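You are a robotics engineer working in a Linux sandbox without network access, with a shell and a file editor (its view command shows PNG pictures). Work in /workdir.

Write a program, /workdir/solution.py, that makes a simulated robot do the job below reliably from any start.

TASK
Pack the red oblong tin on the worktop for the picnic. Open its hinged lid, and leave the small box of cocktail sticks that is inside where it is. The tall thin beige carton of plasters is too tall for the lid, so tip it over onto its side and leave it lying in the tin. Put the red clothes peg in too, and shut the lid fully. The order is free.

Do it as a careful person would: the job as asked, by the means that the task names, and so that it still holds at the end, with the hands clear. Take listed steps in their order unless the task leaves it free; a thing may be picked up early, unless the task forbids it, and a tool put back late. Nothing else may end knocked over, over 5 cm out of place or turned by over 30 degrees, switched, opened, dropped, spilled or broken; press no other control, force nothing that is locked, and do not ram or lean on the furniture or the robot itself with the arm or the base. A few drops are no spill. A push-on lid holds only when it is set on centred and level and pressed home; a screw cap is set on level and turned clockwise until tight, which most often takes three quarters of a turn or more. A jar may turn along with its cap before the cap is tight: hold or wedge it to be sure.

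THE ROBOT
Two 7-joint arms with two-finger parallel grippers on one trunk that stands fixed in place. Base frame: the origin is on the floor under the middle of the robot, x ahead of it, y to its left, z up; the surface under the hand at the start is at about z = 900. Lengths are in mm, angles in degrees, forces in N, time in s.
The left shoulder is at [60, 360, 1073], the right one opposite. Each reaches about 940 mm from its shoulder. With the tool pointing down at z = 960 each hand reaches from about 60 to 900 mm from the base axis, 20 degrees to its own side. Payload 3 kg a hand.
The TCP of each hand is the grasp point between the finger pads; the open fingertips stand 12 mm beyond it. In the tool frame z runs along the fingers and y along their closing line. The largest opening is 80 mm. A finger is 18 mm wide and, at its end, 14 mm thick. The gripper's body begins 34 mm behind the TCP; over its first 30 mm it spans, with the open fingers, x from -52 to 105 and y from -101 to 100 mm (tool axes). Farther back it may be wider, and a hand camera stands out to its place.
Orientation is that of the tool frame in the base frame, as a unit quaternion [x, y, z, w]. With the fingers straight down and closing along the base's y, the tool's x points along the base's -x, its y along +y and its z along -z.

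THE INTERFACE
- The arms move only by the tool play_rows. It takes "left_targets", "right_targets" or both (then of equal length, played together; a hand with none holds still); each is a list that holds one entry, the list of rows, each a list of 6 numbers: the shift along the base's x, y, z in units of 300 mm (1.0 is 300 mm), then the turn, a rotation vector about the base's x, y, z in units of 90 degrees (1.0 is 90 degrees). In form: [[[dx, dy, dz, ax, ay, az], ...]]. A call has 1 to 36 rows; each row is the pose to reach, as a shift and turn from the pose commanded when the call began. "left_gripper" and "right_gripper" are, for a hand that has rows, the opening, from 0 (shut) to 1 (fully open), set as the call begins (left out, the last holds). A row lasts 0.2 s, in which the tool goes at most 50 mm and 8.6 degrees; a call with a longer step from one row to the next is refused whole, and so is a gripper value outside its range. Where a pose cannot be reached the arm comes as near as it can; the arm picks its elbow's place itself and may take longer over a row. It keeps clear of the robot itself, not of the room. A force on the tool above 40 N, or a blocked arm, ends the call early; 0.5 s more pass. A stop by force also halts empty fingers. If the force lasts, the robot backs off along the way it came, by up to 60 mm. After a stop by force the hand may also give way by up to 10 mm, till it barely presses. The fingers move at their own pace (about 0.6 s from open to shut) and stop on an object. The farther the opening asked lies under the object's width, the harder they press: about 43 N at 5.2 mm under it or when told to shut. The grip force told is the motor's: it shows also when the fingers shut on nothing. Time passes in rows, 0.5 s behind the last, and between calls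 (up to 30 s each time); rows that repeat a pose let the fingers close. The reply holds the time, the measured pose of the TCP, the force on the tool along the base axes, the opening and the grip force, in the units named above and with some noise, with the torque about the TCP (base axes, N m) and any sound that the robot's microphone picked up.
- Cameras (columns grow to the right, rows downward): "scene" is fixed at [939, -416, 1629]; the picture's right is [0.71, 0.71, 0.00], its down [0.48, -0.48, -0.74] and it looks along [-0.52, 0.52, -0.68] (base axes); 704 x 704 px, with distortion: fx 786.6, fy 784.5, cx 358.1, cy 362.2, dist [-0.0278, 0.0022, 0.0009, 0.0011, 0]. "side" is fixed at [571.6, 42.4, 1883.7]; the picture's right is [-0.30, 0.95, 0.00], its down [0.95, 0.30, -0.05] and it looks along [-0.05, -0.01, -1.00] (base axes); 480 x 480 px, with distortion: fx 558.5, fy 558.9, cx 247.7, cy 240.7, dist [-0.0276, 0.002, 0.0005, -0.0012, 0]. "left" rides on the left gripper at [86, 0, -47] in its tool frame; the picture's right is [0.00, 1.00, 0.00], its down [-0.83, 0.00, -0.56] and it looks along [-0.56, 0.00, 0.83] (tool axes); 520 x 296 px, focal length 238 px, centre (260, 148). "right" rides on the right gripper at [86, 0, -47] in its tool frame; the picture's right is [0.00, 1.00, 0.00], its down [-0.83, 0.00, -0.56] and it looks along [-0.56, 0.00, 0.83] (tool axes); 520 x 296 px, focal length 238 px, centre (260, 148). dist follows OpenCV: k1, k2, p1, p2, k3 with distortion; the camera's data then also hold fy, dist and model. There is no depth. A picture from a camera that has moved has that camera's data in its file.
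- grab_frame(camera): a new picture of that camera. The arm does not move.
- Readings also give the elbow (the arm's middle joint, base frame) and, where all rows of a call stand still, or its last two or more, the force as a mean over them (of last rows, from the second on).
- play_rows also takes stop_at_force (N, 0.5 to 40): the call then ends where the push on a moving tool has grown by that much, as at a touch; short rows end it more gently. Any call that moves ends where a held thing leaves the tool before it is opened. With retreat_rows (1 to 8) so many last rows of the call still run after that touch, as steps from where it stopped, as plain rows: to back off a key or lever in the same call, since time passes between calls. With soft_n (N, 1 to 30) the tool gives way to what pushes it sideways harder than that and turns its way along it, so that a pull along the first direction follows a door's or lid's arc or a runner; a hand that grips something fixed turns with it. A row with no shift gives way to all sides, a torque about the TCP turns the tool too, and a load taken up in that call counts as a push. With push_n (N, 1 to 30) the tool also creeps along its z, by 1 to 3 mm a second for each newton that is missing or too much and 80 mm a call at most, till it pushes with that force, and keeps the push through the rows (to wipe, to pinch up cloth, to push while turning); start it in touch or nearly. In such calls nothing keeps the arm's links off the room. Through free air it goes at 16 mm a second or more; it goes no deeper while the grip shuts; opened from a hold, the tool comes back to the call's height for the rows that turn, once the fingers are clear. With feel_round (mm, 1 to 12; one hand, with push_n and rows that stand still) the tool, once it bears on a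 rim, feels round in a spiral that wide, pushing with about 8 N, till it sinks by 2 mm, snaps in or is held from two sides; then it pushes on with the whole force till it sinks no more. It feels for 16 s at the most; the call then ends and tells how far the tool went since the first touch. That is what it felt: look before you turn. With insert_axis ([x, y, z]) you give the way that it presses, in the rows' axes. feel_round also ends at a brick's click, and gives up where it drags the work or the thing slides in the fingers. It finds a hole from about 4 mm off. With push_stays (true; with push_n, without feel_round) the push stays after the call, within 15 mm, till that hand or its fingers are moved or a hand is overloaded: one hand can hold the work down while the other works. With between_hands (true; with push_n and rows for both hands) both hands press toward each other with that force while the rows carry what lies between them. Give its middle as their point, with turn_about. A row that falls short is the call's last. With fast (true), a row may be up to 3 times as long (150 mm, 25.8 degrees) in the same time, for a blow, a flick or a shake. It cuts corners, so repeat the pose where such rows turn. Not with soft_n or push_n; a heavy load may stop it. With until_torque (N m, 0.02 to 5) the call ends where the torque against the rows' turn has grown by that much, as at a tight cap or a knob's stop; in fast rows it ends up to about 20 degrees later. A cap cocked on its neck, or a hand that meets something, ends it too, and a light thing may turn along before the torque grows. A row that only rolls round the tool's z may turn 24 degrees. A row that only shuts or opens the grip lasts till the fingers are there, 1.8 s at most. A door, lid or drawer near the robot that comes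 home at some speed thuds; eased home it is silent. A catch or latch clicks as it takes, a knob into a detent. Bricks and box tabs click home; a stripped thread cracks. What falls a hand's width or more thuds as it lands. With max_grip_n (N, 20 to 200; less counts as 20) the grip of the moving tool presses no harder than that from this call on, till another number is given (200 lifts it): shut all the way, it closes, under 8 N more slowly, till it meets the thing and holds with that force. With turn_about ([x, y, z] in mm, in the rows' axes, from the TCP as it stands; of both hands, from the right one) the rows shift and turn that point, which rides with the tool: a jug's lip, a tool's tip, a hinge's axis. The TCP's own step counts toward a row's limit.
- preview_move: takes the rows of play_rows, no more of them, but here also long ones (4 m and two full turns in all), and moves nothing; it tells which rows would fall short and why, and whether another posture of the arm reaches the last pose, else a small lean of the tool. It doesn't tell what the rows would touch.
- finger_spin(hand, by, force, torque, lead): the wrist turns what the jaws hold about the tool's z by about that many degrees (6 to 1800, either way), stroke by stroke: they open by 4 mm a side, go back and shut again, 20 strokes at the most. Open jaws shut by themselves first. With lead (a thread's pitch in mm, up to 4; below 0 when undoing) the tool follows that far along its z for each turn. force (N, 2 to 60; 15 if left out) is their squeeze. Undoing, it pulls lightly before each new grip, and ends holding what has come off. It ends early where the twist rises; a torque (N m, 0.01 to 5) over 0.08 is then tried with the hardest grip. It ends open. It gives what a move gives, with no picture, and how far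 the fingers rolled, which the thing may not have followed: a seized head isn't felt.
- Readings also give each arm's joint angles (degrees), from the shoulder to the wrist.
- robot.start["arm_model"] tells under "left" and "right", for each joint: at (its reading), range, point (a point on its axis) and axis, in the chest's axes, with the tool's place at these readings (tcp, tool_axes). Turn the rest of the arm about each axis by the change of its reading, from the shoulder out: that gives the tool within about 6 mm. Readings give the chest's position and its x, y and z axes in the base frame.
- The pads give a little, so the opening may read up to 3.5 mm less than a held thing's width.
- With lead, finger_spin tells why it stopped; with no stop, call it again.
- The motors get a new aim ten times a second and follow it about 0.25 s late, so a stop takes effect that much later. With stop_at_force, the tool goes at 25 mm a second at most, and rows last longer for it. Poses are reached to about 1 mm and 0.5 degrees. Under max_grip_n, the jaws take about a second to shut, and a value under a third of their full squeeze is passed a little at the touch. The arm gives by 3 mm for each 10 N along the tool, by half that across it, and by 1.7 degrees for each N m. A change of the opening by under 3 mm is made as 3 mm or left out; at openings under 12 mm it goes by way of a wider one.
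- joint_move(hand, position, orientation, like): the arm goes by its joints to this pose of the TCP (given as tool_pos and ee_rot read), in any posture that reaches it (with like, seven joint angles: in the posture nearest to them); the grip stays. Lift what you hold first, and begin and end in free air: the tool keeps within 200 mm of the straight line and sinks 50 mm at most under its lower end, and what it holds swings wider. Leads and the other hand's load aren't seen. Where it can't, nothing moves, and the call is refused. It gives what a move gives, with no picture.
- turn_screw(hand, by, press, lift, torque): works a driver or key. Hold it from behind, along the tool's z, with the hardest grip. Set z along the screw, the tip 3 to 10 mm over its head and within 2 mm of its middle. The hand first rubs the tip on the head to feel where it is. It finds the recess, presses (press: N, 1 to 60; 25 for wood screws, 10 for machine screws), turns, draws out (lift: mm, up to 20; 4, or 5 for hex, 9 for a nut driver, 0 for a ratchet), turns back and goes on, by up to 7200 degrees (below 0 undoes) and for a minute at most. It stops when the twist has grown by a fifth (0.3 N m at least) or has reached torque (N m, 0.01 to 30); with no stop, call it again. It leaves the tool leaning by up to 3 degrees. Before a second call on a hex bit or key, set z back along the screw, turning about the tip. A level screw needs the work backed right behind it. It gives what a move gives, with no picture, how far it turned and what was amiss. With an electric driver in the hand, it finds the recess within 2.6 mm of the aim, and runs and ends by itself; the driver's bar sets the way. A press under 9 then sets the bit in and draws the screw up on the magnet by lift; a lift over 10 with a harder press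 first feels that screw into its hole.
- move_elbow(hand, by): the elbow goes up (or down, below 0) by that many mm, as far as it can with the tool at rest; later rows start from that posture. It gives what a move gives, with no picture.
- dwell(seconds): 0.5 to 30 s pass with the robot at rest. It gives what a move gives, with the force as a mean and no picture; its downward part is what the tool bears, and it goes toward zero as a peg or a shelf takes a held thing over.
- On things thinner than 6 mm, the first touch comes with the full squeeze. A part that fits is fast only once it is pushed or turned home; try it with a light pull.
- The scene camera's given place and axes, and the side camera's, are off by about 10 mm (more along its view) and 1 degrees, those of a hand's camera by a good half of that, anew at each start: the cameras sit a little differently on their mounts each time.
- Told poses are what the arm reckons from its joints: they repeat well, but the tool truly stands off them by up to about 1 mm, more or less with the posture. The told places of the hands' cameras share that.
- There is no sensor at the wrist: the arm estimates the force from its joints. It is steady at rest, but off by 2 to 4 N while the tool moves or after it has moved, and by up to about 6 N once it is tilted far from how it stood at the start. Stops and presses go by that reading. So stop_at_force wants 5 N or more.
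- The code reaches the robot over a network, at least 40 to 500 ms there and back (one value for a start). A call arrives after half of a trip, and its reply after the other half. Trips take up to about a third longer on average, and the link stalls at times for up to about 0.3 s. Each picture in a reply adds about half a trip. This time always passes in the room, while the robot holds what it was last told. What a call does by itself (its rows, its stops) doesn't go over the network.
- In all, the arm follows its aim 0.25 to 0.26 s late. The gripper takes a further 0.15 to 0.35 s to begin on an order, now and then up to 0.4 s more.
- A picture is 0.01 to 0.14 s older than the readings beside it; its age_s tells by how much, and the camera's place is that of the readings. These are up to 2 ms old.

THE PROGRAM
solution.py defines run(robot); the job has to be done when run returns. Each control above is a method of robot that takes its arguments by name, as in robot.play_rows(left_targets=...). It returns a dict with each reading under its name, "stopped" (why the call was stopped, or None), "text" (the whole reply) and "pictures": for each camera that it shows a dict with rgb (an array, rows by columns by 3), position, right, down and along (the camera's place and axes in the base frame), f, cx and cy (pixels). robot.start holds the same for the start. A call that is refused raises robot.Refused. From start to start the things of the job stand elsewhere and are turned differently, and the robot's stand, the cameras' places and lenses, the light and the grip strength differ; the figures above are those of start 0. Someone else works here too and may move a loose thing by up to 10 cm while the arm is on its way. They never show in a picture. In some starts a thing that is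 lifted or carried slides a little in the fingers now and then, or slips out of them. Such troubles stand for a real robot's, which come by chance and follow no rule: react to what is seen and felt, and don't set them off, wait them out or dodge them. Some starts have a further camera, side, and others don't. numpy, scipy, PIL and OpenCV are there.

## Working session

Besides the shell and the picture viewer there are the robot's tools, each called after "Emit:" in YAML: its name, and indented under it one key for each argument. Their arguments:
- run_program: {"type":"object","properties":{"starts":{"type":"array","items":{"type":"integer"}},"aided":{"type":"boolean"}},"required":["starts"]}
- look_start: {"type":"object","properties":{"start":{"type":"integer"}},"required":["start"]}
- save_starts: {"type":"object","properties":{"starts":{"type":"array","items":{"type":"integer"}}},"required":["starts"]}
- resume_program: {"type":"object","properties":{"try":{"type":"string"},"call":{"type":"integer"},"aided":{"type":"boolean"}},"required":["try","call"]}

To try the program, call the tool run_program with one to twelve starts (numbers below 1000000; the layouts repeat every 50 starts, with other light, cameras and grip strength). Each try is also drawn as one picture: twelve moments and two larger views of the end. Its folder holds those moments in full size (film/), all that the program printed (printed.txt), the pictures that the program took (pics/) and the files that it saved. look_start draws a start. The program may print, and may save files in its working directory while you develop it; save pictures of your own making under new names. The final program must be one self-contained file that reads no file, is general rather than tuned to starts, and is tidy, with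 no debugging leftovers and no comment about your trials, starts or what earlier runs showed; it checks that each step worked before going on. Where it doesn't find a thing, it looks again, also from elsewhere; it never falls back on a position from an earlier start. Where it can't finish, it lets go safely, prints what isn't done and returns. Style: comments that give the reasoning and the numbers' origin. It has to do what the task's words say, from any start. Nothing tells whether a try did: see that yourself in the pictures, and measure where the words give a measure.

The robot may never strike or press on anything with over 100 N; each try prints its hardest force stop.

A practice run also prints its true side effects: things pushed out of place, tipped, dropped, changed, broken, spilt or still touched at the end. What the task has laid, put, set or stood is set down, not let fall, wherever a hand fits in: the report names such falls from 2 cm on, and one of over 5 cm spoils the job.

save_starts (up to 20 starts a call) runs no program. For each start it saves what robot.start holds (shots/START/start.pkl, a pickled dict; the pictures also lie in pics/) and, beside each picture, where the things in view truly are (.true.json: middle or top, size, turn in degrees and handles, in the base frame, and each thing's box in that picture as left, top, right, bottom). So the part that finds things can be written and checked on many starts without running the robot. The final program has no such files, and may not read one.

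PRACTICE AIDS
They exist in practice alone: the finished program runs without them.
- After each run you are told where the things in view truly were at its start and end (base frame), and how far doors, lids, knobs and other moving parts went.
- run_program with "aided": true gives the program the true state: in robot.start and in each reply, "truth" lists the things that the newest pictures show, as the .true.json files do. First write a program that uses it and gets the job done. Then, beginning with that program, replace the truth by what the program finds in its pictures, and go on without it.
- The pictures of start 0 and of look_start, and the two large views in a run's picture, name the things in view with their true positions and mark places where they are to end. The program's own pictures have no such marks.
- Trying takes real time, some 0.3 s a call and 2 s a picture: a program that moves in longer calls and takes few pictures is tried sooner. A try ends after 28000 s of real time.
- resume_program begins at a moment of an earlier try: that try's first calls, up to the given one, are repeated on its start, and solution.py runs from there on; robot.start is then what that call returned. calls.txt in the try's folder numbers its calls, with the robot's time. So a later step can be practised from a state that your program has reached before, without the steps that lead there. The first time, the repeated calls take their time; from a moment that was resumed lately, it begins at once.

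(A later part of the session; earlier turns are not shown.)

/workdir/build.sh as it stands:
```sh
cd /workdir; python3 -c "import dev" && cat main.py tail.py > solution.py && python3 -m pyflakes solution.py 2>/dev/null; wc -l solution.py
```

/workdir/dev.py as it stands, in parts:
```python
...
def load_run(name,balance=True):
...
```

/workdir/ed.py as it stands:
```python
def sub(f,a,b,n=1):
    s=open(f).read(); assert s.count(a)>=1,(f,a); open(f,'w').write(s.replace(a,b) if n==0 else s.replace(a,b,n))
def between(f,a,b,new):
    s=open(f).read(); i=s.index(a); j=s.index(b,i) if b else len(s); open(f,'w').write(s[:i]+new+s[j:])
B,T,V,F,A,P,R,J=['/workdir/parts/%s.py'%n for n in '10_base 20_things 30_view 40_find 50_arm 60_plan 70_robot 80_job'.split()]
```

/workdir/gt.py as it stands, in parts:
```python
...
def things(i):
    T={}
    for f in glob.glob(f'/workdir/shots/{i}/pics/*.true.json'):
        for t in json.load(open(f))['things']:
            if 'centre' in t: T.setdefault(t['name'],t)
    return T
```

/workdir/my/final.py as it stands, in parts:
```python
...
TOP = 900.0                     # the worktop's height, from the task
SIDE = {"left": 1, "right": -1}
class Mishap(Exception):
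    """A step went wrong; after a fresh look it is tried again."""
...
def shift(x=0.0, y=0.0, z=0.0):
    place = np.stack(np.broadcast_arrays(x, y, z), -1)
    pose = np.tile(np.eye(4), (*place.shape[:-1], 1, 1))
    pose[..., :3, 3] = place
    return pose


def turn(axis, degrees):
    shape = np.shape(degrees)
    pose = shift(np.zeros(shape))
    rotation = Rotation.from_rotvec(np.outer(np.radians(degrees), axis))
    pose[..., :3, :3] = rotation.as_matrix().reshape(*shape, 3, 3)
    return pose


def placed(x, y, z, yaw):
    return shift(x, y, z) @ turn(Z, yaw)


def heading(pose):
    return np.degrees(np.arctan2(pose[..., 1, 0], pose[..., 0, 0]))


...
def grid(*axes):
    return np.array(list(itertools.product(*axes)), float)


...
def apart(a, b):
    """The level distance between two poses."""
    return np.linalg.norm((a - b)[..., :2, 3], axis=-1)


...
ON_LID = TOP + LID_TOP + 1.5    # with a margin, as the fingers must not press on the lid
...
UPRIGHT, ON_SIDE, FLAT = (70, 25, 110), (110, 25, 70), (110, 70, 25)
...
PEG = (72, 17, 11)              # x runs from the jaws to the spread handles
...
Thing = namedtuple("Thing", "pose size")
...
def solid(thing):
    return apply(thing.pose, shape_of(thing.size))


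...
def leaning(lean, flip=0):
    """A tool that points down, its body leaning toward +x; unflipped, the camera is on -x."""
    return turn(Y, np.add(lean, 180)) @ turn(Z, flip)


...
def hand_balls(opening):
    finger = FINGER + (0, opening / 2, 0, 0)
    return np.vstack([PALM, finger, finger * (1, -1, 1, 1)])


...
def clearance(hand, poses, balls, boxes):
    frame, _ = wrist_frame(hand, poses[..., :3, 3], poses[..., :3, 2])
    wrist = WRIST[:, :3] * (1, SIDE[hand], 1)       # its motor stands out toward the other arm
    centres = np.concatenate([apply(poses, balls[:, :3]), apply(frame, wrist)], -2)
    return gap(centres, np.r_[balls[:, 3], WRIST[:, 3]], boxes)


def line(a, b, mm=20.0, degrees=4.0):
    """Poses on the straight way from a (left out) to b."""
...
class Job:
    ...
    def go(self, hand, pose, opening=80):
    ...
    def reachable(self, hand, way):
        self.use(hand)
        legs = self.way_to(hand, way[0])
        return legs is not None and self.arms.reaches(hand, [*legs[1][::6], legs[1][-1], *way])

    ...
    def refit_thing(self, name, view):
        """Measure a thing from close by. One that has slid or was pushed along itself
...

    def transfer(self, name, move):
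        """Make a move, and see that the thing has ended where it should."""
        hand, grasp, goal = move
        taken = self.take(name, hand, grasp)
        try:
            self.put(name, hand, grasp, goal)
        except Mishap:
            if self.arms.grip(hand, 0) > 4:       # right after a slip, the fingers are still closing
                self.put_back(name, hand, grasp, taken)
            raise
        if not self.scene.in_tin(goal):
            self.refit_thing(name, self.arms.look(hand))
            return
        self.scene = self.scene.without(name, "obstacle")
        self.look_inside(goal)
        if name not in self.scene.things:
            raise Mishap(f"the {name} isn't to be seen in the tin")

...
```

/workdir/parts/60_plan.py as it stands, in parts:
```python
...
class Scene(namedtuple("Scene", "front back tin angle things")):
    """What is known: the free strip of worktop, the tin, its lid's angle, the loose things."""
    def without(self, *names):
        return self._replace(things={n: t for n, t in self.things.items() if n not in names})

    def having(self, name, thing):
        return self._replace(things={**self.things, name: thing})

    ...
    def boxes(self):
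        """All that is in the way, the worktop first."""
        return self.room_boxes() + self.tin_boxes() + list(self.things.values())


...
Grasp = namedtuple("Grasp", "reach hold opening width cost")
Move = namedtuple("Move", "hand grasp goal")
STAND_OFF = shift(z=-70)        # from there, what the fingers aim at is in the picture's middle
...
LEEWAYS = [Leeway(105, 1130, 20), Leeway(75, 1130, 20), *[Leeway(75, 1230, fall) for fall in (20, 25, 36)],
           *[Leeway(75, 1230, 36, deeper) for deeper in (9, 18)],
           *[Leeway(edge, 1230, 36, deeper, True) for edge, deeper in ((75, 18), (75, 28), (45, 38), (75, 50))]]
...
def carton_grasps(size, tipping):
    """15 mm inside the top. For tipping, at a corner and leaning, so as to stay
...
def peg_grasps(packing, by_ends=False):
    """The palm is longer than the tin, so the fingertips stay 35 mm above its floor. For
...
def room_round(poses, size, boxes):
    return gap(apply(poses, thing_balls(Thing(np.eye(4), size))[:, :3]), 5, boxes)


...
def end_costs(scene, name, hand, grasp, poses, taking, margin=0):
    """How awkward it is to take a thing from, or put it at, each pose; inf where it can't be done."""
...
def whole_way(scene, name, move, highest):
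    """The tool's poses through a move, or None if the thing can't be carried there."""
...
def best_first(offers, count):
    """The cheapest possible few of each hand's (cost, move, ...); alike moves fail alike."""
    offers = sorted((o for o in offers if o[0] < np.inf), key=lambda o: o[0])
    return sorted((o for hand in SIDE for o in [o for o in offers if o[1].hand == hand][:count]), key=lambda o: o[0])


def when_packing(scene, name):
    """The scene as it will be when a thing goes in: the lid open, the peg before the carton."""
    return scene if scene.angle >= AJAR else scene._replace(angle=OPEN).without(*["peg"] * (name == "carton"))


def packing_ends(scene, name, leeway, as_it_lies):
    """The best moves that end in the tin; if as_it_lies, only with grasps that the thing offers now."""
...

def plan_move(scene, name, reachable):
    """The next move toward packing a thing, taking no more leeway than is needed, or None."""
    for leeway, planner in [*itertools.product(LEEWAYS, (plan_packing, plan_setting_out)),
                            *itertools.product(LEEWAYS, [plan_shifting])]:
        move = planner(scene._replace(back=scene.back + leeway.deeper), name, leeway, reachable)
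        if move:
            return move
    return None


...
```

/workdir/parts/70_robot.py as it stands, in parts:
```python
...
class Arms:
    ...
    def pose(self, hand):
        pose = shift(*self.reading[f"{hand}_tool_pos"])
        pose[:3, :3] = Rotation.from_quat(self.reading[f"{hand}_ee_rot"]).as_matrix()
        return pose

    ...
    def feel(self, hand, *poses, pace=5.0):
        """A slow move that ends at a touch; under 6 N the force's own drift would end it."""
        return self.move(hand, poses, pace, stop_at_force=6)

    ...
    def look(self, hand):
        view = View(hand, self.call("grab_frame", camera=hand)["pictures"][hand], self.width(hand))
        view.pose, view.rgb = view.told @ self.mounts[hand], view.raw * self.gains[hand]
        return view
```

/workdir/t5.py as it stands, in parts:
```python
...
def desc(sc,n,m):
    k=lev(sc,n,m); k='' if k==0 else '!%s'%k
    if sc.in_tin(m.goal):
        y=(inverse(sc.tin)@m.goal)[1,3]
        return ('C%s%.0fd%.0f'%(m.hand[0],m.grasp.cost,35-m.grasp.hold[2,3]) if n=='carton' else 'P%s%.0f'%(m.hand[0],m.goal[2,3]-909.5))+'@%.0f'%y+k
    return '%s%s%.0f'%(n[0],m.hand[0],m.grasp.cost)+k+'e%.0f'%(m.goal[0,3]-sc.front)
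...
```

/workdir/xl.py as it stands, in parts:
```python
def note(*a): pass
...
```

```bash
cd /workdir; cat > t50.py <<'E'
from t5 import *
# where does no grasp fit at all?
def graspable(sc,n,deeper):
    s=sc._replace(back=sc.back+deeper); pose,size=sc.things[n]
    gs=peg_grasps(False,deeper>=18)+peg_grasps(False,False) if size==PEG else carton_grasps(size,False)+carton_grasps(size,True)
    return any(end_costs(s,n,h,g,pose[None],True)[0]<np.inf for g in gs for h in SIDE)
sc=Scene(510.,800.,placed(600,-300,TOP,0),0.,{})
print('FLAT near back: rows = distance of middle from back; columns yaw 0..165; least deeper')
for d in range(30,151,15):
    row=''
    for yaw in range(0,180,15):
        t=Thing(placed(800-d,200,912.5,yaw),FLAT)
        if solid(t)[:,0].max()>815: row+='   -'; continue
        row+='%4s'%next((dp for dp in (0,9,18,28,38,50) if graspable(sc.having('carton',t),'carton',dp)),'X')
    print('%4d'%d,row)
print('FLAT near tin: rows = gap')
sc=Scene(510.,850.,placed(640,0,TOP,0),0.,{})
for g in (3,15,30,45,60,75):
    row=''
    for yaw in range(0,180,15):
        t=Thing(placed(640,0,912.5,yaw),FLAT); t=Thing(shift(y=90+g-solid(t)[:,1].min())@t.pose,FLAT)
        row+='%4s'%('ok' if graspable(sc.having('carton',t),'carton',0) else 'X')
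    print('%4d'%g,row)
print('PEG near tin: rows = gap')
for g in (3,10,15,22,30,45):
    row=''
    for yaw in range(0,360,30):
        t=Thing(placed(640,0,905.5,yaw),PEG); t=Thing(shift(y=90+g-solid(t)[:,1].min())@t.pose,PEG)
        row+='%4s'%('ok' if graspable(sc.having('peg',t),'peg',18) else 'X')
    print('%4d'%g,row)
for size in (ON_SIDE,UPRIGHT):
  print(size,'near tin')
  for g in (3,10,15,22,30,45):
    row=''
    for yaw in range(0,180,15):
        t=Thing(placed(640,0,900+size[2]/2,yaw),size); t=Thing(shift(y=90+g-solid(t)[:,1].min())@t.pose,size)
        row+='%4s'%('ok' if graspable(sc.having('carton',t),'carton',0) else 'X')
    print('%4d'%g,row)
sc=Scene(510.,800.,placed(600,-300,TOP,0),0.,{})
for size in (ON_SIDE,UPRIGHT,PEG):
  print(size,'near back')
  for d in range(0,91,15):
    row=''
    for yaw in range(0,180,15):
        t=Thing(placed(800-d,200,900+size[2]/2,yaw),size); n='peg' if size==PEG else 'carton'
        if solid(t)[:,0].max()>815: row+='   -'; continue
        row+='%4s'%next((dp for dp in (0,9,18,28,38,50) if graspable(sc.having(n,t),n,dp)),'X')
    print('%4d'%d,row)
E
time python3 t50.py
```

```text
FLAT near back: rows = distance of middle from back; columns yaw 0..165; least deeper
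  30    -   -   -   -   -   -   X   -   -   -   -   -
  45    0   -   -   -  38   X   X   X  38   -   -   -
  60    0   0   0   0  28  50   X  50  28   0   0   0
  75    0   0   0   0   9  38   X  38   9   0   0   0
  90    0   0   0   0   0  18  38  18   0   0   0   0
 105    0   0   0   0   0   0  28   0   0   0   0   0
 120    0   0   0   0   0   0   9   0   0   0   0   0
 135    0   0   0   0   0   0   0   0   0   0   0   0
 150    0   0   0   0   0   0   0   0   0   0   0   0
FLAT near tin: rows = gap
   3    X   X  ok  ok  ok  ok  ok  ok  ok  ok  ok   X
  15    X   X  ok  ok  ok  ok  ok  ok  ok  ok  ok  ok
  30    X   X  ok  ok  ok  ok  ok  ok  ok  ok  ok  ok
  45    X  ok  ok  ok  ok  ok  ok  ok  ok  ok  ok  ok
  60    X  ok  ok  ok  ok  ok  ok  ok  ok  ok  ok  ok
  75   ok  ok  ok  ok  ok  ok  ok  ok  ok  ok  ok  ok
PEG near tin: rows = gap
   3    X  ok  ok  ok  ok  ok   X  ok  ok  ok  ok  ok
  10   ok  ok  ok  ok  ok  ok  ok  ok  ok  ok  ok  ok
  15   ok  ok  ok  ok  ok  ok  ok  ok  ok  ok  ok  ok
  22   ok  ok  ok  ok  ok  ok  ok  ok  ok  ok  ok  ok
  30   ok  ok  ok  ok  ok  ok  ok  ok  ok  ok  ok  ok
  45   ok  ok  ok  ok  ok  ok  ok  ok  ok  ok  ok  ok
(110, 25, 70) near tin
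   3    X   X  ok  ok  ok  ok  ok  ok  ok  ok  ok   X
  10    X   X  ok  ok  ok  ok  ok  ok  ok  ok  ok   X
  15    X   X  ok  ok  ok  ok  ok  ok  ok  ok  ok   X
  22    X   X  ok  ok  ok  ok  ok  ok  ok  ok  ok  ok
  30    X   X  ok  ok  ok  ok  ok  ok  ok  ok  ok  ok
  45    X  ok  ok  ok  ok  ok  ok  ok  ok  ok  ok  ok
(70, 25, 110) near tin
   3    X   X   X  ok  ok  ok  ok  ok  ok  ok   X   X
  10    X   X  ok  ok  ok  ok  ok  ok  ok  ok  ok   X
  15    X   X  ok  ok  ok  ok  ok  ok  ok  ok  ok   X
  22    X  ok  ok  ok  ok  ok  ok  ok  ok  ok  ok  ok
  30    X  ok  ok  ok  ok  ok  ok  ok  ok  ok  ok  ok
  45   ok  ok  ok  ok  ok  ok  ok  ok  ok  ok  ok  ok
(110, 25, 70) near back
   0    -   -   -   -   -   -   X   -   -   -   -   -
  15    -   -   -   -   -   X   X   X   -   -   -   -
  30    -   -   -   -  50   X   X   X  50   -   -   -
  45    0   0   0   0  28   X   X   X  28   0   0   0
  60    0   0   0   0  18  50   X  50  18   0   0   0
  75    0   0   0   0   0  28  50  28   0   0   0   0
  90    0   0   0   0   0  18  38  18   0   0   0   0
(70, 25, 110) near back
   0    -   -   -   -   -   -   X   -   -   -   -   -
  15    -   -   -   -  50  50   X  50  50   -   -   -
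  30    0   0   9  18  28  38  38  38  28  18   9   0
  45    0   0   0   9  18  18  28  18  18   9   0   0
  60    0   0   0   0   0   9   9   9   0   0   0   0
  75    0   0   0   0   0   0   0   0   0   0   0   0
  90    0   0   0   0   0   0   0   0   0   0   0   0
(72, 17, 11) near back
   0    -   -   -   -   -   -   X  50   -   -   -   -
  15    -   -   -   -  50  50  50  38  50  28   -   -
  30    9   9  18  18  28  28  28  28  28  18  18  18
  45    0   0   9   9  18  18   0   9  18  18  18  18
  60    0   0   0   0   9   0   0   0   0   9   9   9
  75    0   0   0   0   0   0   0   0   0   0   0   0
  90    0   0   0   0   0   0   0   0   0   0   0   0
real	1m54.379s
user	1m53.579s
sys	0m0.206s
```

```bash
cd /workdir; cat > e60.py <<'E'
from ed import *
sub(P,'''def plan_move(scene, name, reachable):
    """The next move toward packing a thing, taking no more leeway than is needed, or None."""
    for leeway, planner in [*itertools.product(LEEWAYS, (plan_packing, plan_setting_out)),
                            *itertools.product(LEEWAYS, [plan_shifting])]:
        move = planner(scene._replace(back=scene.back + leeway.deeper), name, leeway, reachable)
        if move:
            return move
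    return None
''','''def dragging_goals(scene, name, edge):
    """Places to which a thing can slide straight, and where a plain grasp fits with 12 mm to spare; the
    nearest first. The carton on its narrow side would topple if it went far off the way of its length."""
    pose, size = scene.things[name]
    way, length = grid(np.radians(np.arange(0, 360, 11.25)), np.arange(0, 181, 30)).T
    x, y = length * np.cos(way), length * np.sin(way)
    goals = pose @ shift(x, y)
    plain = [g for g in (peg_grasps(False) if size == PEG else carton_grasps(size, False)) if g.cost <= 3]
    costs = np.min([end_costs(scene, name, hand, g, goals, True, 12) for hand in SIDE for g in plain], 0)
    if costs[0] < np.inf:       # it lies well as it is
        return []
    fit = (costs < np.inf) & (goals[:, 0, 3] > scene.front + edge) & ((size != ON_SIDE) | (abs(y) < 0.4 * length))
    ways = pose @ shift(*[np.outer(v[fit], np.linspace(0, 1, 9)) for v in (x, y)])
    clear = np.ones(len(ways), bool)
    for box in scene.without(name).boxes()[1:]:     # it may come no nearer to what it is already close to
        rooms = room_round(ways, size, [box])
        clear &= rooms.min(1) > np.minimum(rooms[:, 0] - 0.5, 10)
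    return goals[fit][clear][np.argsort((length + costs)[fit][clear])]


def plan_dragging(scene, name, leeway, reachable):
    """A move that slides a low thing out of a corner in which no grasp fits, or None.
    The shut fingers press on its top, with their ends or, leaning, with their ends' edge."""
    pose, size = scene.things[name]
    if size == UPRIGHT or pose[2, 3] > ON_LID:
        return None
    x, yaw, lean = grid(np.multiply((0, -0.3, 0.3), size[0]), range(0, 360, 15), (0, 20, -20, 40, -40)).T
    presses = shift(x, 0, size[2] / 2) @ turn(Z, yaw) @ leaning(lean) @ shift(9 * np.sign(lean), 0, -12)
    tips = Grasp(np.eye(4), np.eye(4), 0, 0, 0)
    takes = {hand: abs(x) + abs(lean) + end_costs(scene, name, hand, tips, pose @ presses, True) for hand in SIDE}
    for goal in dragging_goals(scene, name, leeway.edge)[:30] if np.min([*takes.values()]) < np.inf else ():
        offers = []
        for hand in SIDE:
            for i in np.argsort(takes[hand])[:8]:
                tools = line(pose, goal) @ presses[i]
                cost = takes[hand][i] + end_costs(scene, name, hand, tips, tools, True).max()
                offers.append((cost, Move(hand, tips._replace(reach=presses[i], hold=presses[i]), goal), tools))
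        for _, move, tools in best_first(offers, 1):
            if reachable(move.hand, [pose @ move.grasp.reach @ STAND_OFF, pose @ move.grasp.reach, *tools]):
                return move
    return None


def plan_move(scene, name, reachable):
    """The next move toward packing a thing, taking no more leeway than is needed, or None.
    Dragging comes before the grasps that go deepest into the back row's room."""
    for leeways, planners in itertools.product((LEEWAYS[:-3], LEEWAYS[-3:]),
                                               ([plan_packing, plan_setting_out], [plan_shifting], [plan_dragging])):
        for leeway, planner in itertools.product(leeways, planners):
            move = planner(scene._replace(back=scene.back + leeway.deeper), name, leeway, reachable)
            if move:
                return move
    return None
''')
sub(J,'''    def transfer(self, name, move):
        """Make a move, and see that the thing has ended where it should."""
        hand, grasp, goal = move
        note("move", name, hand, goal, grasp.cost, goal @ grasp.hold)
''','''    def drag(self, name, hand, grasp, goal):
        """Press on a thing's top and slide it: the fingertips grip it better than the worktop does."""
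        self.go(hand, self.scene.things[name].pose @ grasp.reach @ STAND_OFF, 0)
        pose, size = self.refit_thing(name, self.arms.look(hand))
        tool = pose @ grasp.reach
        try:
            if self.arms.feel(hand, tool @ shift(z=-55), tool @ shift(z=-2)) > 4:
                raise Mishap(f"the fingers met something on their way to the {name}")
            way = shift(*(goal - pose)[:3, 3])
            press = dict(push_n=8, insert_axis=[0, 0, -1])
            self.arms.move(hand, [self.arms.pose(hand)], **press)
            note("pressed", self.arms.pose(hand), tool, self.arms.reading["text"])
            self.arms.look(hand)  # dev
            self.arms.move(hand, [way @ self.arms.pose(hand)], 8.0, **press)
            note("dragged", self.arms.pose(hand), tool, self.arms.reading["text"])
            self.arms.look(hand)  # dev
        finally:
            self.arms.move(hand, [self.arms.pose(hand) @ STAND_OFF], 10)
        self.scene = self.scene.having(name, Thing(way @ pose, size))
        self.refit_thing(name, self.arms.look(hand))

    def transfer(self, name, move):
        """Make a move, and see that the thing has ended where it should."""
        hand, grasp, goal = move
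        note("move", name, hand, goal, grasp.cost, goal @ grasp.hold)
        if not grasp.opening:
            self.drag(name, *move)
            return
''')
E
python3 e60.py; cat > t51.py <<'E'
from t5 import *
def dd(sc,n):
    t0=time.time(); m=plan_move(sc,n,ok)
    if m is None: return 'none %.0fs'%(time.time()-t0)
    if m.grasp.opening: return desc(sc,n,m)+' %.0fs'%(time.time()-t0)
    t=sc.things[n].pose@m.grasp.reach
    return 'drag %s to (%.0f %.0f) len %.0f lean %.0f room %.0f %.0fs'%(m.hand,*m.goal[:2,3],apart(m.goal,sc.things[n].pose),np.degrees(np.arccos(-t[2,2])),clearance(m.hand,t[None],hand_balls(0),sc.without(n).boxes()[1:])[0],time.time()-t0)
if __name__=='__main__':
  for back in (790,800,810):
    sc=Scene(510.,back,placed(626,28,TOP,-82),0.,{'carton':Thing(placed(767,148,912.5,-124),FLAT),'peg':Thing(placed(680,-150,905.5,30),PEG)})
    print(back,dd(sc,'carton'),flush=True)
E
time python3 t51.py
```

```text
790 drag left to (699 315) len 180 lean 20 room -19 5s
800 drag left to (699 315) len 180 lean 20 room -18 5s
810 drag left to (699 315) len 180 lean 20 room -8 3s
real	0m14.778s
user	0m13.953s
sys	0m0.765s
```

```bash
cd /workdir; sh build.sh
```

```text
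1636 solution.py
```

Emit:
resume_program:
  try: "031_start40"
  call: 33
  aided: true

```text
start 40: the program ran to its end; ended at 671 s after 240 calls; force stops 1, the hardest at 40 N; side effects: none; picture: runs/032_start40/film.png
truly, at the start (base frame, mm): crackers tin lid middle [626.0, 33.0, 985.0], turned to -0.0 degrees (shut 0.0, open 105.0); fabric plasters box middle [723.0, 221.0, 955.0], turned -124.0 degrees; clothes peg middle [723.0, -115.0, 905.0], turned 65.0 degrees; crackers tin middle [626.0, 34.0, 940.0], turned 8.0 degrees; milk jug middle [840.0, 202.0, 955.0], turned 130.0 degrees; yellow mug middle [826.0, 408.0, 948.0], turned 150.0 degrees
truly, at the end (base frame, mm): crackers tin lid middle [626.0, 28.0, 985.0], turned to -0.0 degrees (shut 0.0, open 105.0); fabric plasters box middle [590.0, 23.0, 939.0], turned 141.0 degrees; clothes peg middle [644.0, 19.0, 909.0], turned 93.0 degrees; crackers tin middle [626.0, 29.0, 940.0], turned 8.0 degrees
truly, parts that move: crackers tin lid turns from 0 (shut) to 105 (open) degrees: -0 at the start, -0 to 104.5 on the way, -0 at the end; clothes peg jaw turns from 0 (shut) to 17 (open) degrees: -0 at the start, -0 to -0 on the way, -0 at the end; egg boiler switch turns from 0 (shut) to 30 (open) degrees: -0 at the start, -0 to -0 on the way, -0 at the end; coffee mill drawer slides from 0 (shut) to 75 (open) mm: -0 at the start, -0 to -0 on the way, -0 at the end; linen top drawer slides from 0 (shut) to 380 (open) mm: 0 at the start, 0 to 0 on the way, 0 at the end; baking drawer slides from 0 (shut) to 380 (open) mm: 0 at the start, 0 to 0 on the way, 0 at the end; milk frother button slides from 0 (shut) to 3 (open) mm: -0 at the start, -0 to -0 on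 the way, -0 at the end; egg boiler lid turns from 0 (shut) to 92 (open) degrees: -0 at the start, -0 to -0 on the way, -0 at the end
Looking again: the right hand met something or lost what it held.
```

```bash
cd /workdir; cut -c1-900 runs/032_start40/log.txt
```

```text
  128 v7 tin (625.7 34.6 900.0|98.1 p-0.0) 0.00 0.61
  128 v7 carton (767.3 148.9 912.5|146.4 p-0.0)h25 0.74
  128 v7 peg (727.7 -116.8 905.5|65.1 p-0.0)h11 0.69
  128 v7 lettering [0.02 0.20]
  164 v7 move carton left (700.3 248.4 912.5|146.4 p-0.0) 0 (676.7 268.6 939.4|26.4 p-20.0)
  169 v8 shows 1.00
  169 v8 carton (767.0 148.6 912.5|145.9 p-0.0)h25 0.82 (767.1 148.6 912.5|145.9 p-0.0)h25 0.82
  174 v8 pressed (743.7 169.5 939.3|25.7 p-20.2) (743.6 169.0 939.4|25.9 p-20.0) time_s: 173.6
left_tool_pos: [743.7, 169.5, 939.3]
left_ee_rot: [0.96, 0.219, 0.171, -0.04]
left_contact_force: [-0.8, 1.2, 2.3]
left_wrist_torque: [0.06, -0.03, 0.0]
left_width: 0.0
left_grip_force: 20.8
left_joint angles: [4.1, 31.1, 15.1, 99.6, -34.3, 39.8, -113.5]
left_elbow: [289.0, 322.1, 1301.8]
right_tool_pos: [420.0, -500.3, 1249.7]
right_ee_rot: [-0.385, 0.923, -0.003, 0.0]
right_contact_force: [-0.5, 0.2, 1.5]
right_wrist_torque: [-0.02, 0.06, -0.1]
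right_width: 80.0
right_grip_force: 0.0
right_joint angles: [-40.4, -31.6, 14.0, 122.3, 7.1, 88.4, -73.9]
right_elbow: [-1.0, -281.9, 1383.9]
left joints allow a turn about the tool's z of: [100.0, -280.0]
chest position: [0.1, -0.0, 1073.1]
chest axes: [[1.0, 0.0, 0.0001], [0.0, 1.0, 0.0], [-0.0001, 0.0, 1.0]]
  178 v9 dragged (678.4 266.5 939.2|25.6 p-20.4) (743.6 169.0 939.4|25.9 p-20.0) time_s: 177.6
left_tool_pos: [678.4, 266.5, 939.2]
left_ee_rot: [0.96, 0.218, 0.173, -0.038]
left_contact_force: [2.7, -4.0, 6.8]
left_wrist_torque: [0.29, -0.11, -0.08]
left_width: 0.0
left_grip_force: 20.3
left_joint angles: [-4.9, 17.8, 14.3, 121.0, -33.8, 28.6, -118.2]
left_elbow: [234.0, 354.0, 1348.9]
right_tool_pos: [420.0, -500.5, 1249.6]
right_ee_rot: [-0.385, 0.923, -0.002, 0.0]
right_contact_force: [1.2, -0.3, 1.6]
right_wrist_torque: [0.04, 0.1, -0.06]
right_width: 80.0
right_grip_force: 0.1
right_joint angles: [-40.4, -31.6, 14.0, 122.3, 7.1, 88.4, -73.9]
right_elbow: [-1.0, -281.9, 1383.9]
left joints allow a turn about the tool's z of: [100.0, -300.0]
chest position: [0.1, -0.2, 1073.1]
chest axes: [[1.0, 0.0, 0.0001], [0.0, 1.0, 0.0002], [-0.0001, -0.0002, 1.0]]
  180 v11 shows 1.00
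  180 v11 carton (698.6 244.9 912.5|143.3 p-0.0)h25 0.75 (698.6 245.0 912.5|143.3 p-0.0)h25 0.75
  180 v11 move carton left (660.0 200.0 955.0|-112.5 p-90.0) 0.00 (662.5 206.0 995.0|67.5 p45.0)
  194 v12 shows 1.00
  194 v12 carton (698.3 244.9 912.5|143.5 p-0.0)h25 0.78 (698.4 245.0 912.5|143.5 p-0.0)h25 0.78
  202 v13 width 68.50 70
  204 v14 width 68.50 70
  221 v15 width 68.50 70
  223 v15 put short 0.83 None
  229 v16 shows 0.41
  229 v16 carton (659.0 199.0 955.0|-22.1 p-0.0)h110 0.67 (619.5 269.8 955.0|139.5 p-0.0)h110 0.64
  256 v16 move carton right (660.0 -280.0 935.0|83.6 p90.0) 0.00 (644.7 -243.0 955.0|-67.5 p-45.0)
  262 v17 shows 1.00
  262 v17 carton (660.2 200.5 955.0|-20.0 p-0.0)h110 0.54 (602.4 216.8 955.0|168.7 p-0.0)h110 0.41
  271 v18 width 24.40 25
  272 v19 width 24.40 25
  288 v19 call 72 STOP {}
  292 v19 MISHAP the right hand met something or lost what it held
  336 v27 tin (625.5 34.3 900.0|98.1 p-0.0) 0.00 0.60
  336 v27 carton (653.1 -266.1 935.0|112.2 p-0.0)h70 0.64
  336 v27 peg (727.2 -117.9 905.5|64.7 p-0.0)h11 0.67
  336 v27 lettering [0.02 0.21]
  374 v27 move peg left (675.0 200.0 905.5|-67.5 p-0.0) 26.00 (672.7 205.5 915.6|112.5 p20.0)
  383 v28 shows 1.00
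  383 v28 peg (727.4 -116.1 905.5|64.7 p-0.0)h11 0.68 (727.3 -116.5 905.5|64.4 p-0.0)h11 0.68
  392 v29 width 12.80 12
  394 v30 width 12.80 12
  408 v31 width 12.30 12
  410 v31 put short 1.08 None
  417 v32 shows 1.00
  417 v32 peg (677.2 194.8 905.5|-67.5 p-0.0)h11 0.65 (676.7 196.2 905.5|-67.5 p-0.0)h11 0.63
  426 v32 move peg left (630.0 280.0 905.5|0.0 p-0.0) 12.00 (624.0 280.0 913.2|180.0 p0.0)
  440 v33 shows 1.00
  440 v33 peg (677.8 195.8 905.5|-67.1 p-0.0)h11 0.69 (677.7 195.7 905.5|-67.1 p-0.0)h11 0.69
  448 v34 width 12.60 12
  450 v35 width 12.60 12
  456 v36 width 12.30 12
  458 v36 put short 0.86 None
  458 v36 call 137 STOP {'stops so far': '1, the hardest at 40 N'}
  465 v37 shows 1.00
  465 v37 peg (632.8 280.5 905.5|0.8 p-0.0)h11 0.72 (632.8 280.5 905.5|0.8 p-0.0)h11 0.72
  474 v37 move peg right (660.0 -480.0 905.5|67.5 p-0.0) 17.00 (657.7 -485.5 915.6|-112.5 p20.0)
  482 v38 shows 1.00
  482 v38 peg (633.2 279.8 905.5|0.8 p-0.0)h11 0.63 (632.2 279.8 905.5|0.8 p-0.0)h11 0.61
  492 v39 width 12.80 12
  493 v40 width 12.80 12
  508 v41 width 12.80 12
  510 v41 put short 0.78 None
  517 v42 shows 1.00
  517 v42 peg (659.0 -479.8 905.5|68.3 p-0.0)h11 0.66 (658.6 -481.0 905.5|68.3 p-0.0)h11 0.64
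  522 v42 lid left -5.00 0.00
  527 v43 tin (625.0 35.8 900.0|-81.9 p-0.0) 0.00 0.57
  542 v43 lid short 0.72 27.90 None
  546 v43 lid left -5.00 0.00
  548 v44 tin (627.0 30.3 900.0|-81.6 p-0.0) 71.60 0.50
  557 v44 push None
  561 v45 tin (626.5 29.3 900.0|-81.9 p-0.0) 102.20 0.58
  561 v45 inside sticks (689.4 38.3 916.5|97.9 p-0.0)h25 0.83 (-0.0 63.6 16.5|179.8 p-0.0)
  568 v45 move peg right (645.4 23.9 928.2|98.1 p33.0) 0 (648.1 5.0 952.1|-81.9 p-7.0)
  571 v46 shows 1.00
  571 v46 peg (659.8 -477.8 905.5|68.3 p-0.0)h11 0.63 (656.4 -485.2 905.5|67.1 p-0.0)h11 0.47
  579 v47 width 10.70 10
  581 v48 width 10.70 10
  588 v49 width 10.70 10
  588 v49 tin (625.5 30.8 900.0|-81.6 p-0.0) 98.30 0.48
  594 v49 put short 0.32 None
  603 v50 tin (626.5 29.8 900.0|-81.6 p-0.0) 103.40 0.57
  603 v50 inside peg (648.5 18.0 909.5|93.2 p-0.0)h11 0.68 (14.8 20.0 9.5|174.8 p-0.0)
  603 v50 inside sticks (689.9 37.8 916.5|96.0 p-0.0)h25 0.75 (1.4 63.9 16.5|177.6 p-0.0)
  603 v50 move carton right (590.9 24.5 939.0|98.4 p-0.0) 0.00 (590.9 24.5 952.0|-81.6 p0.0)
  608 v51 shows 1.00
  608 v51 carton (652.9 -265.6 935.0|112.8 p-0.0)h70 0.62 (653.1 -265.8 935.0|112.5 p-0.0)h70 0.62
  617 v52 width 24.40 25
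  618 v53 width 24.40 25
  625 v54 width 24.40 25
  625 v54 tin (626.0 29.3 900.0|-81.9 p-0.0) 102.50 0.55
  631 v54 put short 1.36 None
  640 v55 tin (627.0 29.8 900.0|-81.6 p-0.0) 102.80 0.56
  640 v55 inside carton (588.3 22.9 939.0|98.5 p-0.0)h70 0.73 (1.2 -39.3 39.0|-179.9 p-0.0)
  640 v55 inside peg (649.2 19.5 909.5|93.2 p-0.0)h11 0.66 (13.4 20.5 9.5|174.8 p-0.0)
  640 v55 inside sticks (690.7 37.8 916.5|97.5 p-0.0)h25 0.78 (1.4 64.2 16.5|179.1 p-0.0)
  645 v55 lid left -5.00 0.00
  648 v56 tin (627.0 27.3 900.0|-81.6 p-0.0) 105.20 0.50
  658 v56 call 236  {'heard': 'click', 'stops so far': '1, the hardest at 40 N'}
  663 v56 shut short 1.00 None
  663 v56 call 237 STOP {'stops so far': '1, the hardest at 40 N'}
  664 v56 gape 0.76 [-0.40 2.10 -0.30] STOP
  671 v56 cpu 171.56
```

View /workdir/runs/032_start40/film.png

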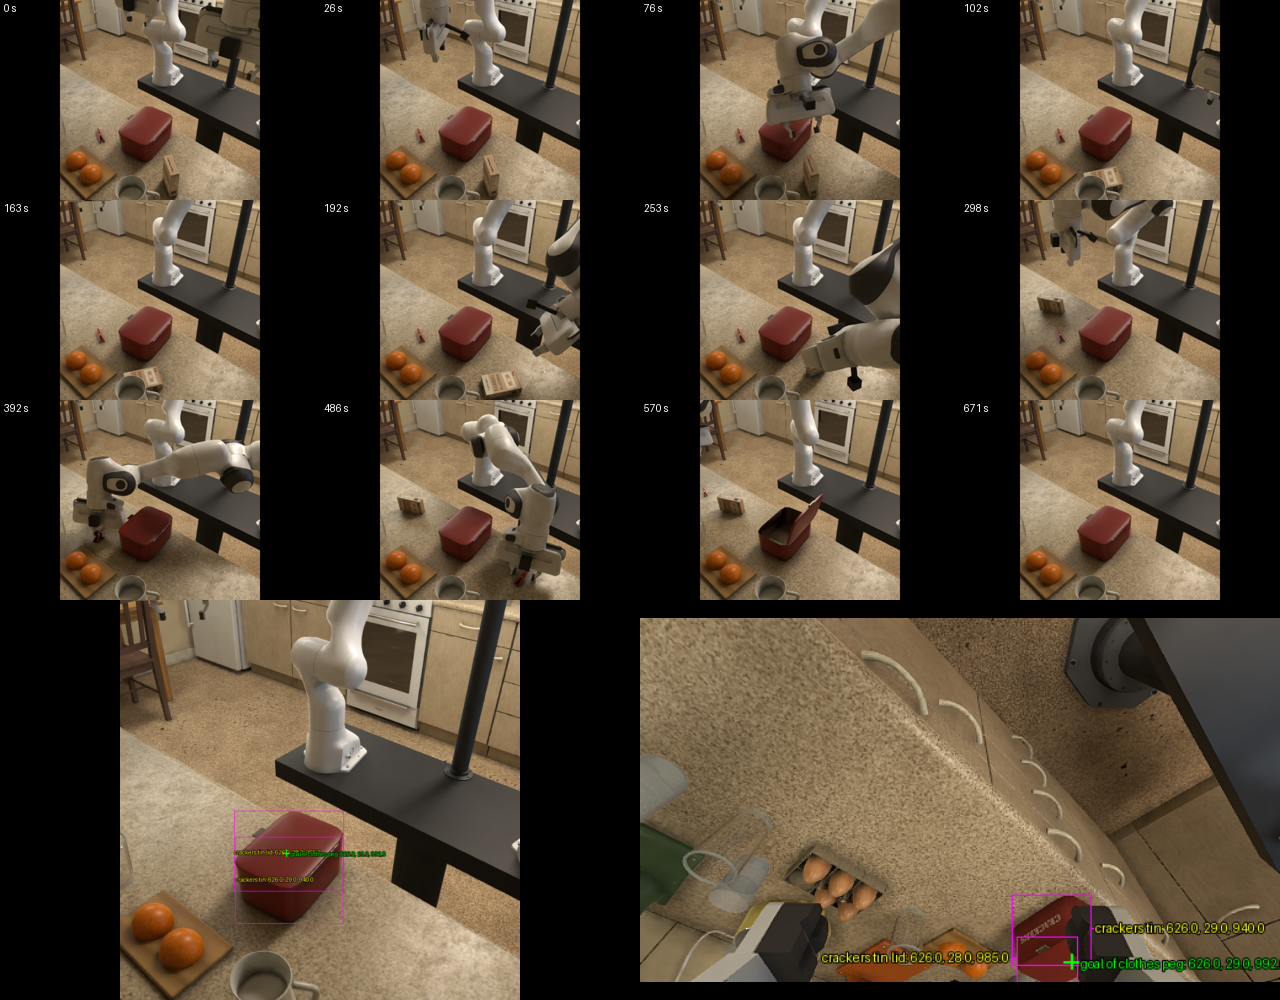

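```bash
cd /workdir; python3 - <<'E'
from dev import *
V,C=load_run('032_start40')
for n in range(120,142):
    name,k,o=C[n-1]
    if name=='play_rows':
        h='left' if 'left_targets' in k else 'right'
        print(' ',n,h[0],len(k[h+'_targets'][0]),*[y if 'gripper' in x else x[:4] for x,y in k.items() if 'targets' not in x],'t',o['time_s'],o[h+'_tool_pos'],o[h+'_ee_rot'],'F',o[h+'_contact_force'],'w',o[h+'_width'],o[h+'_joint angles'],(o['stopped'] or ''))
    else: print(n,name)
for n in range(66,74):
    name,k,o=C[n-1]
    if name=='play_rows':
        h='left' if 'left_targets' in k else 'right'
        print(' ',n,h[0],len(k[h+'_targets'][0]),*[y if 'gripper' in x else x[:4] for x,y in k.items() if 'targets' not in x],'t',o['time_s'],o[h+'_tool_pos'],'F',o[h+'_contact_force'],'w',o[h+'_width'],(o['stopped'] or ''))
E
```

```text
  120 l 11 1.0 t 420.9 [419.8, 500.2, 1250.7] [0.381, 0.925, 0.0, -0.001] F [-1.4, 0.8, -0.8] w 80.0 [-137.3, 46.5, 139.4, 120.2, -28.6, 97.5, -36.7] 
121 joint_move
122 preview_move
  123 l 11 0.635 t 438.2 [675.0, 198.9, 1075.1] [0.419, 0.908, 0.001, -0.004] F [0.2, 1.4, 0.0] w 52.0 [18.1, 15.5, -3.8, 97.4, 0.9, 67.7, -35.4] 
  124 l 3 0.635 t 439.5 [675.0, 201.5, 982.9] [0.419, 0.908, 0.001, 0.004] F [-0.2, 0.8, 0.8] w 52.0 [17.5, 19.7, -3.3, 105.5, 1.3, 54.3, -36.0] 
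125 grab_frame
  126 l 14 stop t 443.1 [675.2, 200.6, 915.8] [0.415, 0.91, -0.001, -0.002] F [0.7, 1.5, 0.8] w 52.0 [17.1, 25.5, -2.9, 107.2, 1.8, 47.6, -35.7] 
  127 l 3 stop t 444.3 [676.4, 201.4, 914.0] [0.415, 0.91, -0.001, -0.002] F [-1.3, 1.9, -0.3] w 52.0 [17.0, 25.7, -2.9, 107.1, 1.8, 47.4, -35.8] 
  128 l 8 max_ 0.0 t 448.1 [676.3, 201.4, 913.7] [0.415, 0.91, -0.001, -0.001] F [-0.4, 0.2, -0.2] w 12.6 [17.1, 25.7, -2.9, 107.2, 1.7, 47.2, -35.8] 
129 grab_frame
  130 l 4 stop t 449.7 [674.9, 201.4, 933.2] [0.415, 0.91, -0.001, -0.001] F [0.0, 0.4, -0.2] w 12.6 [17.1, 23.8, -2.9, 107.0, 1.5, 49.3, -35.6] 
131 grab_frame
  132 l 2 t 450.9 [675.0, 201.6, 963.7] [0.415, 0.91, 0.002, 0.005] F [-1.5, 0.7, -0.8] w 12.8 [17.1, 21.0, -2.8, 106.5, 1.2, 51.9, -35.4] 
  133 l 12 t 453.9 [624.1, 279.8, 962.6] [0.001, 1.0, -0.004, -0.002] F [0.8, 0.7, 0.0] w 12.3 [18.1, 11.4, -10.4, 121.0, 3.3, 47.9, 5.6] 
  134 l 6 stop t 455.7 [623.8, 280.1, 938.5] [0.002, 1.0, 0.002, -0.001] F [-0.7, 1.8, 0.9] w 12.3 [18.1, 13.6, -10.2, 122.0, 3.0, 44.8, 5.9] 
135 grab_frame
  136 l 6 stop t 457.7 [624.3, 280.1, 913.6] [-0.003, 1.0, -0.001, 0.002] F [-1.3, 0.9, 1.3] w 12.3 [17.7, 16.1, -9.8, 122.8, 4.2, 41.2, 5.5] 
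  137 l 8 max_ 0.635 t 458.9 [624.1, 279.9, 912.5] [-0.004, 1.0, 0.0, 0.002] F [-0.1, 0.7, -0.3] w 46.4 [17.8, 16.2, -9.8, 122.9, 4.1, 41.0, 5.6] stopped in row 1 (left hand): the force on the tool passed its limit at 40 N (the readings are from after the stop); the commanded pose is now the measured one
  138 l 8 max_ 0.635 t 461.3 [624.0, 280.0, 912.5] [-0.004, 1.0, 0.0, 0.002] F [-0.1, 0.7, -0.2] w 50.2 [17.8, 16.2, -9.8, 122.9, 4.1, 41.0, 5.6] 
  139 l 14 stop t 464.7 [623.5, 280.3, 982.7] [-0.004, 1.0, 0.0, 0.002] F [0.0, 0.5, -1.5] w 50.2 [18.0, 9.4, -10.2, 120.5, 2.1, 50.0, 7.0] 
140 grab_frame
  141 l 3 t 471.2 [623.3, 280.2, 1075.3] [-0.004, 1.0, 0.0, 0.003] F [0.8, 0.9, -0.5] w 50.2 [17.9, 3.3, -10.0, 113.9, 0.6, 62.5, 8.0] 
  66 r 4 stop t 272.3 [642.0, 206.9, 1014.4] F [-1.0, -2.3, 2.0] w 24.4 
  68 r 5 t 274.8 [641.0, 207.1, 1115.0] F [-0.9, -1.0, 1.0] w 24.4 
  69 r 20 t 279.4 [644.3, -31.6, 1114.7] F [-1.8, -0.8, 2.2] w 24.4 
  70 r 16 t 283.2 [644.4, -242.9, 1114.8] F [-1.6, -0.6, 2.7] w 24.4 
  71 r 20 stop t 287.9 [644.6, -243.4, 1018.1] F [-3.3, -1.0, 2.8] w 24.4 
  72 r 8 stop t 290.3 [646.0, -241.8, 985.4] F [-1.1, 0.2, 7.1] w 6.5 stopped in row 8 (right hand): the held thing left the tool; the commanded pose is now the measured one
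  73 r 8 max_ 0.0 t 292.5 [646.1, -241.8, 986.3] F [-2.2, 1.4, 9.2] w 0.0 
```

```bash
cd /workdir; cat > t52.py <<'E'
from t5 import *
V,C=load_run('032_start40')
for vi in (28,33,38):
    sc=V[vi].scene; print(vi,sc.front,sc.back,[(n,t.pose[:3,3],heading(t.pose)) for n,t in sc.things.items()])
    for lw in LEEWAYS[:3]:
        s2=when_packing(sc,'peg')
        E=packing_ends(s2,'peg',lw,True)
        print('  ',lw,[(round(c,1),m.hand[0],whole_way(s2,'peg',m,lw.height) is not None) for c,m in E])
    E=packing_ends(when_packing(sc,'peg'),'peg',LEEWAYS[0],False)
    print('  any',[(round(c,1),m.hand[0],np.round(m.grasp.hold[:3,0],1).tolist(),round(heading(m.goal))) for c,m in E])
for n,(name,k,o) in enumerate(C):
    if name=='preview_move' and 95<n<150: print(n+1,list(k),o['text'][:200])
E
python3 t52.py
```

```text
28 510.0 794.0 [('carton', array([ 653.12, -266.14,  935.  ]), np.float64(112.23863636363636)), ('peg', array([ 727.19, -117.89,  905.5 ]), np.float64(64.70486111111111))]
   Leeway(edge=105, height=1130, fall=20, deeper=0, by_ends=False) []
   Leeway(edge=75, height=1130, fall=20, deeper=0, by_ends=False) []
   Leeway(edge=75, height=1230, fall=20, deeper=0, by_ends=False) []
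  any [(np.float64(0.0), 'r', [-0.9, 0.0, -0.4], 98), (np.float64(0.0), 'r', [-0.9, 0.0, -0.4], 98), (np.float64(0.0), 'r', [0.9, 0.0, 0.4], -82), (np.float64(0.0), 'r', [0.9, 0.0, 0.4], -82)]
33 510.0 794.0 [('carton', array([ 653.12, -266.14,  935.  ]), np.float64(112.23863636363636)), ('peg', array([677.25, 194.75, 905.5 ]), np.float64(-67.5))]
   Leeway(edge=105, height=1130, fall=20, deeper=0, by_ends=False) []
   Leeway(edge=75, height=1130, fall=20, deeper=0, by_ends=False) []
   Leeway(edge=75, height=1230, fall=20, deeper=0, by_ends=False) []
  any [(np.float64(0.0), 'r', [-0.9, 0.0, -0.4], 98), (np.float64(0.0), 'r', [-0.9, 0.0, -0.4], 98), (np.float64(0.0), 'r', [0.9, 0.0, 0.4], -82), (np.float64(0.0), 'r', [0.9, 0.0, 0.4], -82)]
38 510.0 794.0 [('carton', array([ 653.12, -266.14,  935.  ]), np.float64(112.23863636363636)), ('peg', array([632.75, 280.5 , 905.5 ]), np.float64(0.7986111111110971))]
   Leeway(edge=105, height=1130, fall=20, deeper=0, by_ends=False) [(np.float64(13.0), 'r', False), (np.float64(13.0), 'r', False), (np.float64(13.0), 'r', False), (np.float64(13.0), 'r', False)]
   Leeway(edge=75, height=1130, fall=20, deeper=0, by_ends=False) [(np.float64(13.0), 'r', False), (np.float64(13.0), 'r', False), (np.float64(13.0), 'r', False), (np.float64(13.0), 'r', False)]
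   Leeway(edge=75, height=1230, fall=20, deeper=0, by_ends=False) [(np.float64(13.0), 'r', True), (np.float64(13.0), 'r', True), (np.float64(13.0), 'r', True), (np.float64(13.0), 'r', True)]
  any [(np.float64(0.0), 'r', [-0.9, 0.0, -0.4], 98), (np.float64(0.0), 'r', [-0.9, 0.0, -0.4], 98), (np.float64(0.0), 'r', [0.9, 0.0, 0.4], -82), (np.float64(0.0), 'r', [0.9, 0.0, 0.4], -82)]
99 ['left_targets'] every row is in reach
122 ['left_targets'] every row is in reach
143 ['right_targets'] every row is in reach
```

```bash
cd /workdir; cat > t53.py <<'E'
from t5 import *
def dr(sc,n):
    for lw in [LEEWAYS[i] for i in (0,1,5,6,8,9,10)]:
        m=plan_dragging(sc._replace(back=sc.back+lw.deeper),n,lw,ok)
        if m:
            t=sc.things[n].pose@m.grasp.reach
            return '%d/%.0f/%.0f'%(lw.deeper,apart(m.goal,sc.things[n].pose),np.degrees(np.arccos(min(1,-t[2,2]))))
    return 'X'
if sys.argv[1]=='a':
  sc=Scene(510.,800.,placed(600,-300,TOP,0),0.,{})
  for size,ds in ((FLAT,(30,45,75)),(ON_SIDE,(0,15,30,60)),(PEG,(0,15,30))):
    print(size,'near back')
    for d in ds:
        row=''; t0=time.time()
        for yaw in (0,45,60,75,90,120):
            t=Thing(placed(800-d,200,900+size[2]/2,yaw),size); n='peg' if size==PEG else 'carton'
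            row+='%11s'%('-' if solid(t)[:,0].max()>815 else dr(sc.having(n,t),n))
        print('%4d'%d,row,'%.0fs'%(time.time()-t0),flush=True)
else:
  for tyaw,half in ((0,90),(90,65)):
   sc=Scene(510.,800.,placed(640,0,TOP,tyaw),0.,{})
   for size in (FLAT,ON_SIDE,PEG):
    print(size,'near tin',tyaw)
    for g in (2,15,40):
        row=''; t0=time.time()
        for yaw in (0,15,165,180):
            t=Thing(placed(640,0,900+size[2]/2,yaw),size); t=Thing(shift(y=half+g-solid(t)[:,1].min())@t.pose,size); n='peg' if size==PEG else 'carton'
            row+='%11s'%dr(sc.having(n,t),n)
        print('%4d'%g,row,'%.0fs'%(time.time()-t0),flush=True)
E
export OMP_NUM_THREADS=1; python3 -c "import dev"; (python3 t53.py a > my/o1.txt 2>&1 & sleep 2; python3 t53.py b > my/o2.txt 2>&1; wait); cat my/o1.txt my/o2.txt
```

```text
(110, 70, 25) near back
  30           -          -          -          -   9/120/40          - 1s
  45      0/60/0          -    0/90/40   0/120/40   0/120/40    0/90/40 3s
  75      0/30/0     0/60/0     0/60/0     0/90/0    0/90/20     0/60/0 4s
(110, 25, 70) near back
   0           -          -          -          -          X          - 1s
  15           -          -          -   18/180/0   50/180/0          - 3s
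  30           -          -    0/150/0    0/180/0   38/180/0    0/150/0 3s
  60      0/30/0     0/90/0     0/90/0    0/150/0    9/180/0     0/90/0 4s
(72, 17, 11) near back
   0           -          -          -          -          X          - 1s
  15           -          -  18/120/40  28/120/40  28/120/40   38/90/20 4s
  30     0/60/40    0/90/40    9/90/40   9/120/40   18/90/40   28/90/20 4s
(110, 70, 25) near tin 0
   2     0/90/20    0/90/20    0/90/20    0/90/20 4s
  15     0/90/20     0/60/0     0/60/0    0/90/20 4s
  40      0/60/0     0/30/0     0/30/0     0/60/0 4s
(110, 25, 70) near tin 0
   2           X   28/120/0          X          X 24s
  15    38/120/0    18/90/0          X   38/120/0 17s
  40    38/120/0     0/90/0    38/90/0   38/120/0 14s
(72, 17, 11) near tin 0
   2           X   0/120/40   0/120/40          X 7s
  15    0/120/40    0/90/40    0/90/40   0/120/40 4s
  40     0/90/20    0/90/20     0/90/0    0/90/20 3s
(110, 70, 25) near tin 90
   2    0/120/20    0/90/20    0/90/20   0/120/20 4s
  15     0/90/20    0/90/20    0/90/20    0/90/20 4s
  40      0/60/0     0/60/0     0/60/0     0/60/0 4s
(110, 25, 70) near tin 90
   2           X   38/120/0          X          X 26s
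  15           X   28/120/0          X          X 22s
  40           X     0/90/0    38/90/0          X 20s
(72, 17, 11) near tin 90
   2           X   0/120/40   0/120/40          X 6s
  15    0/120/40   0/120/40   0/120/40   0/120/40 3s
  40     0/90/40    0/90/40    0/90/20    0/90/40 3s
```

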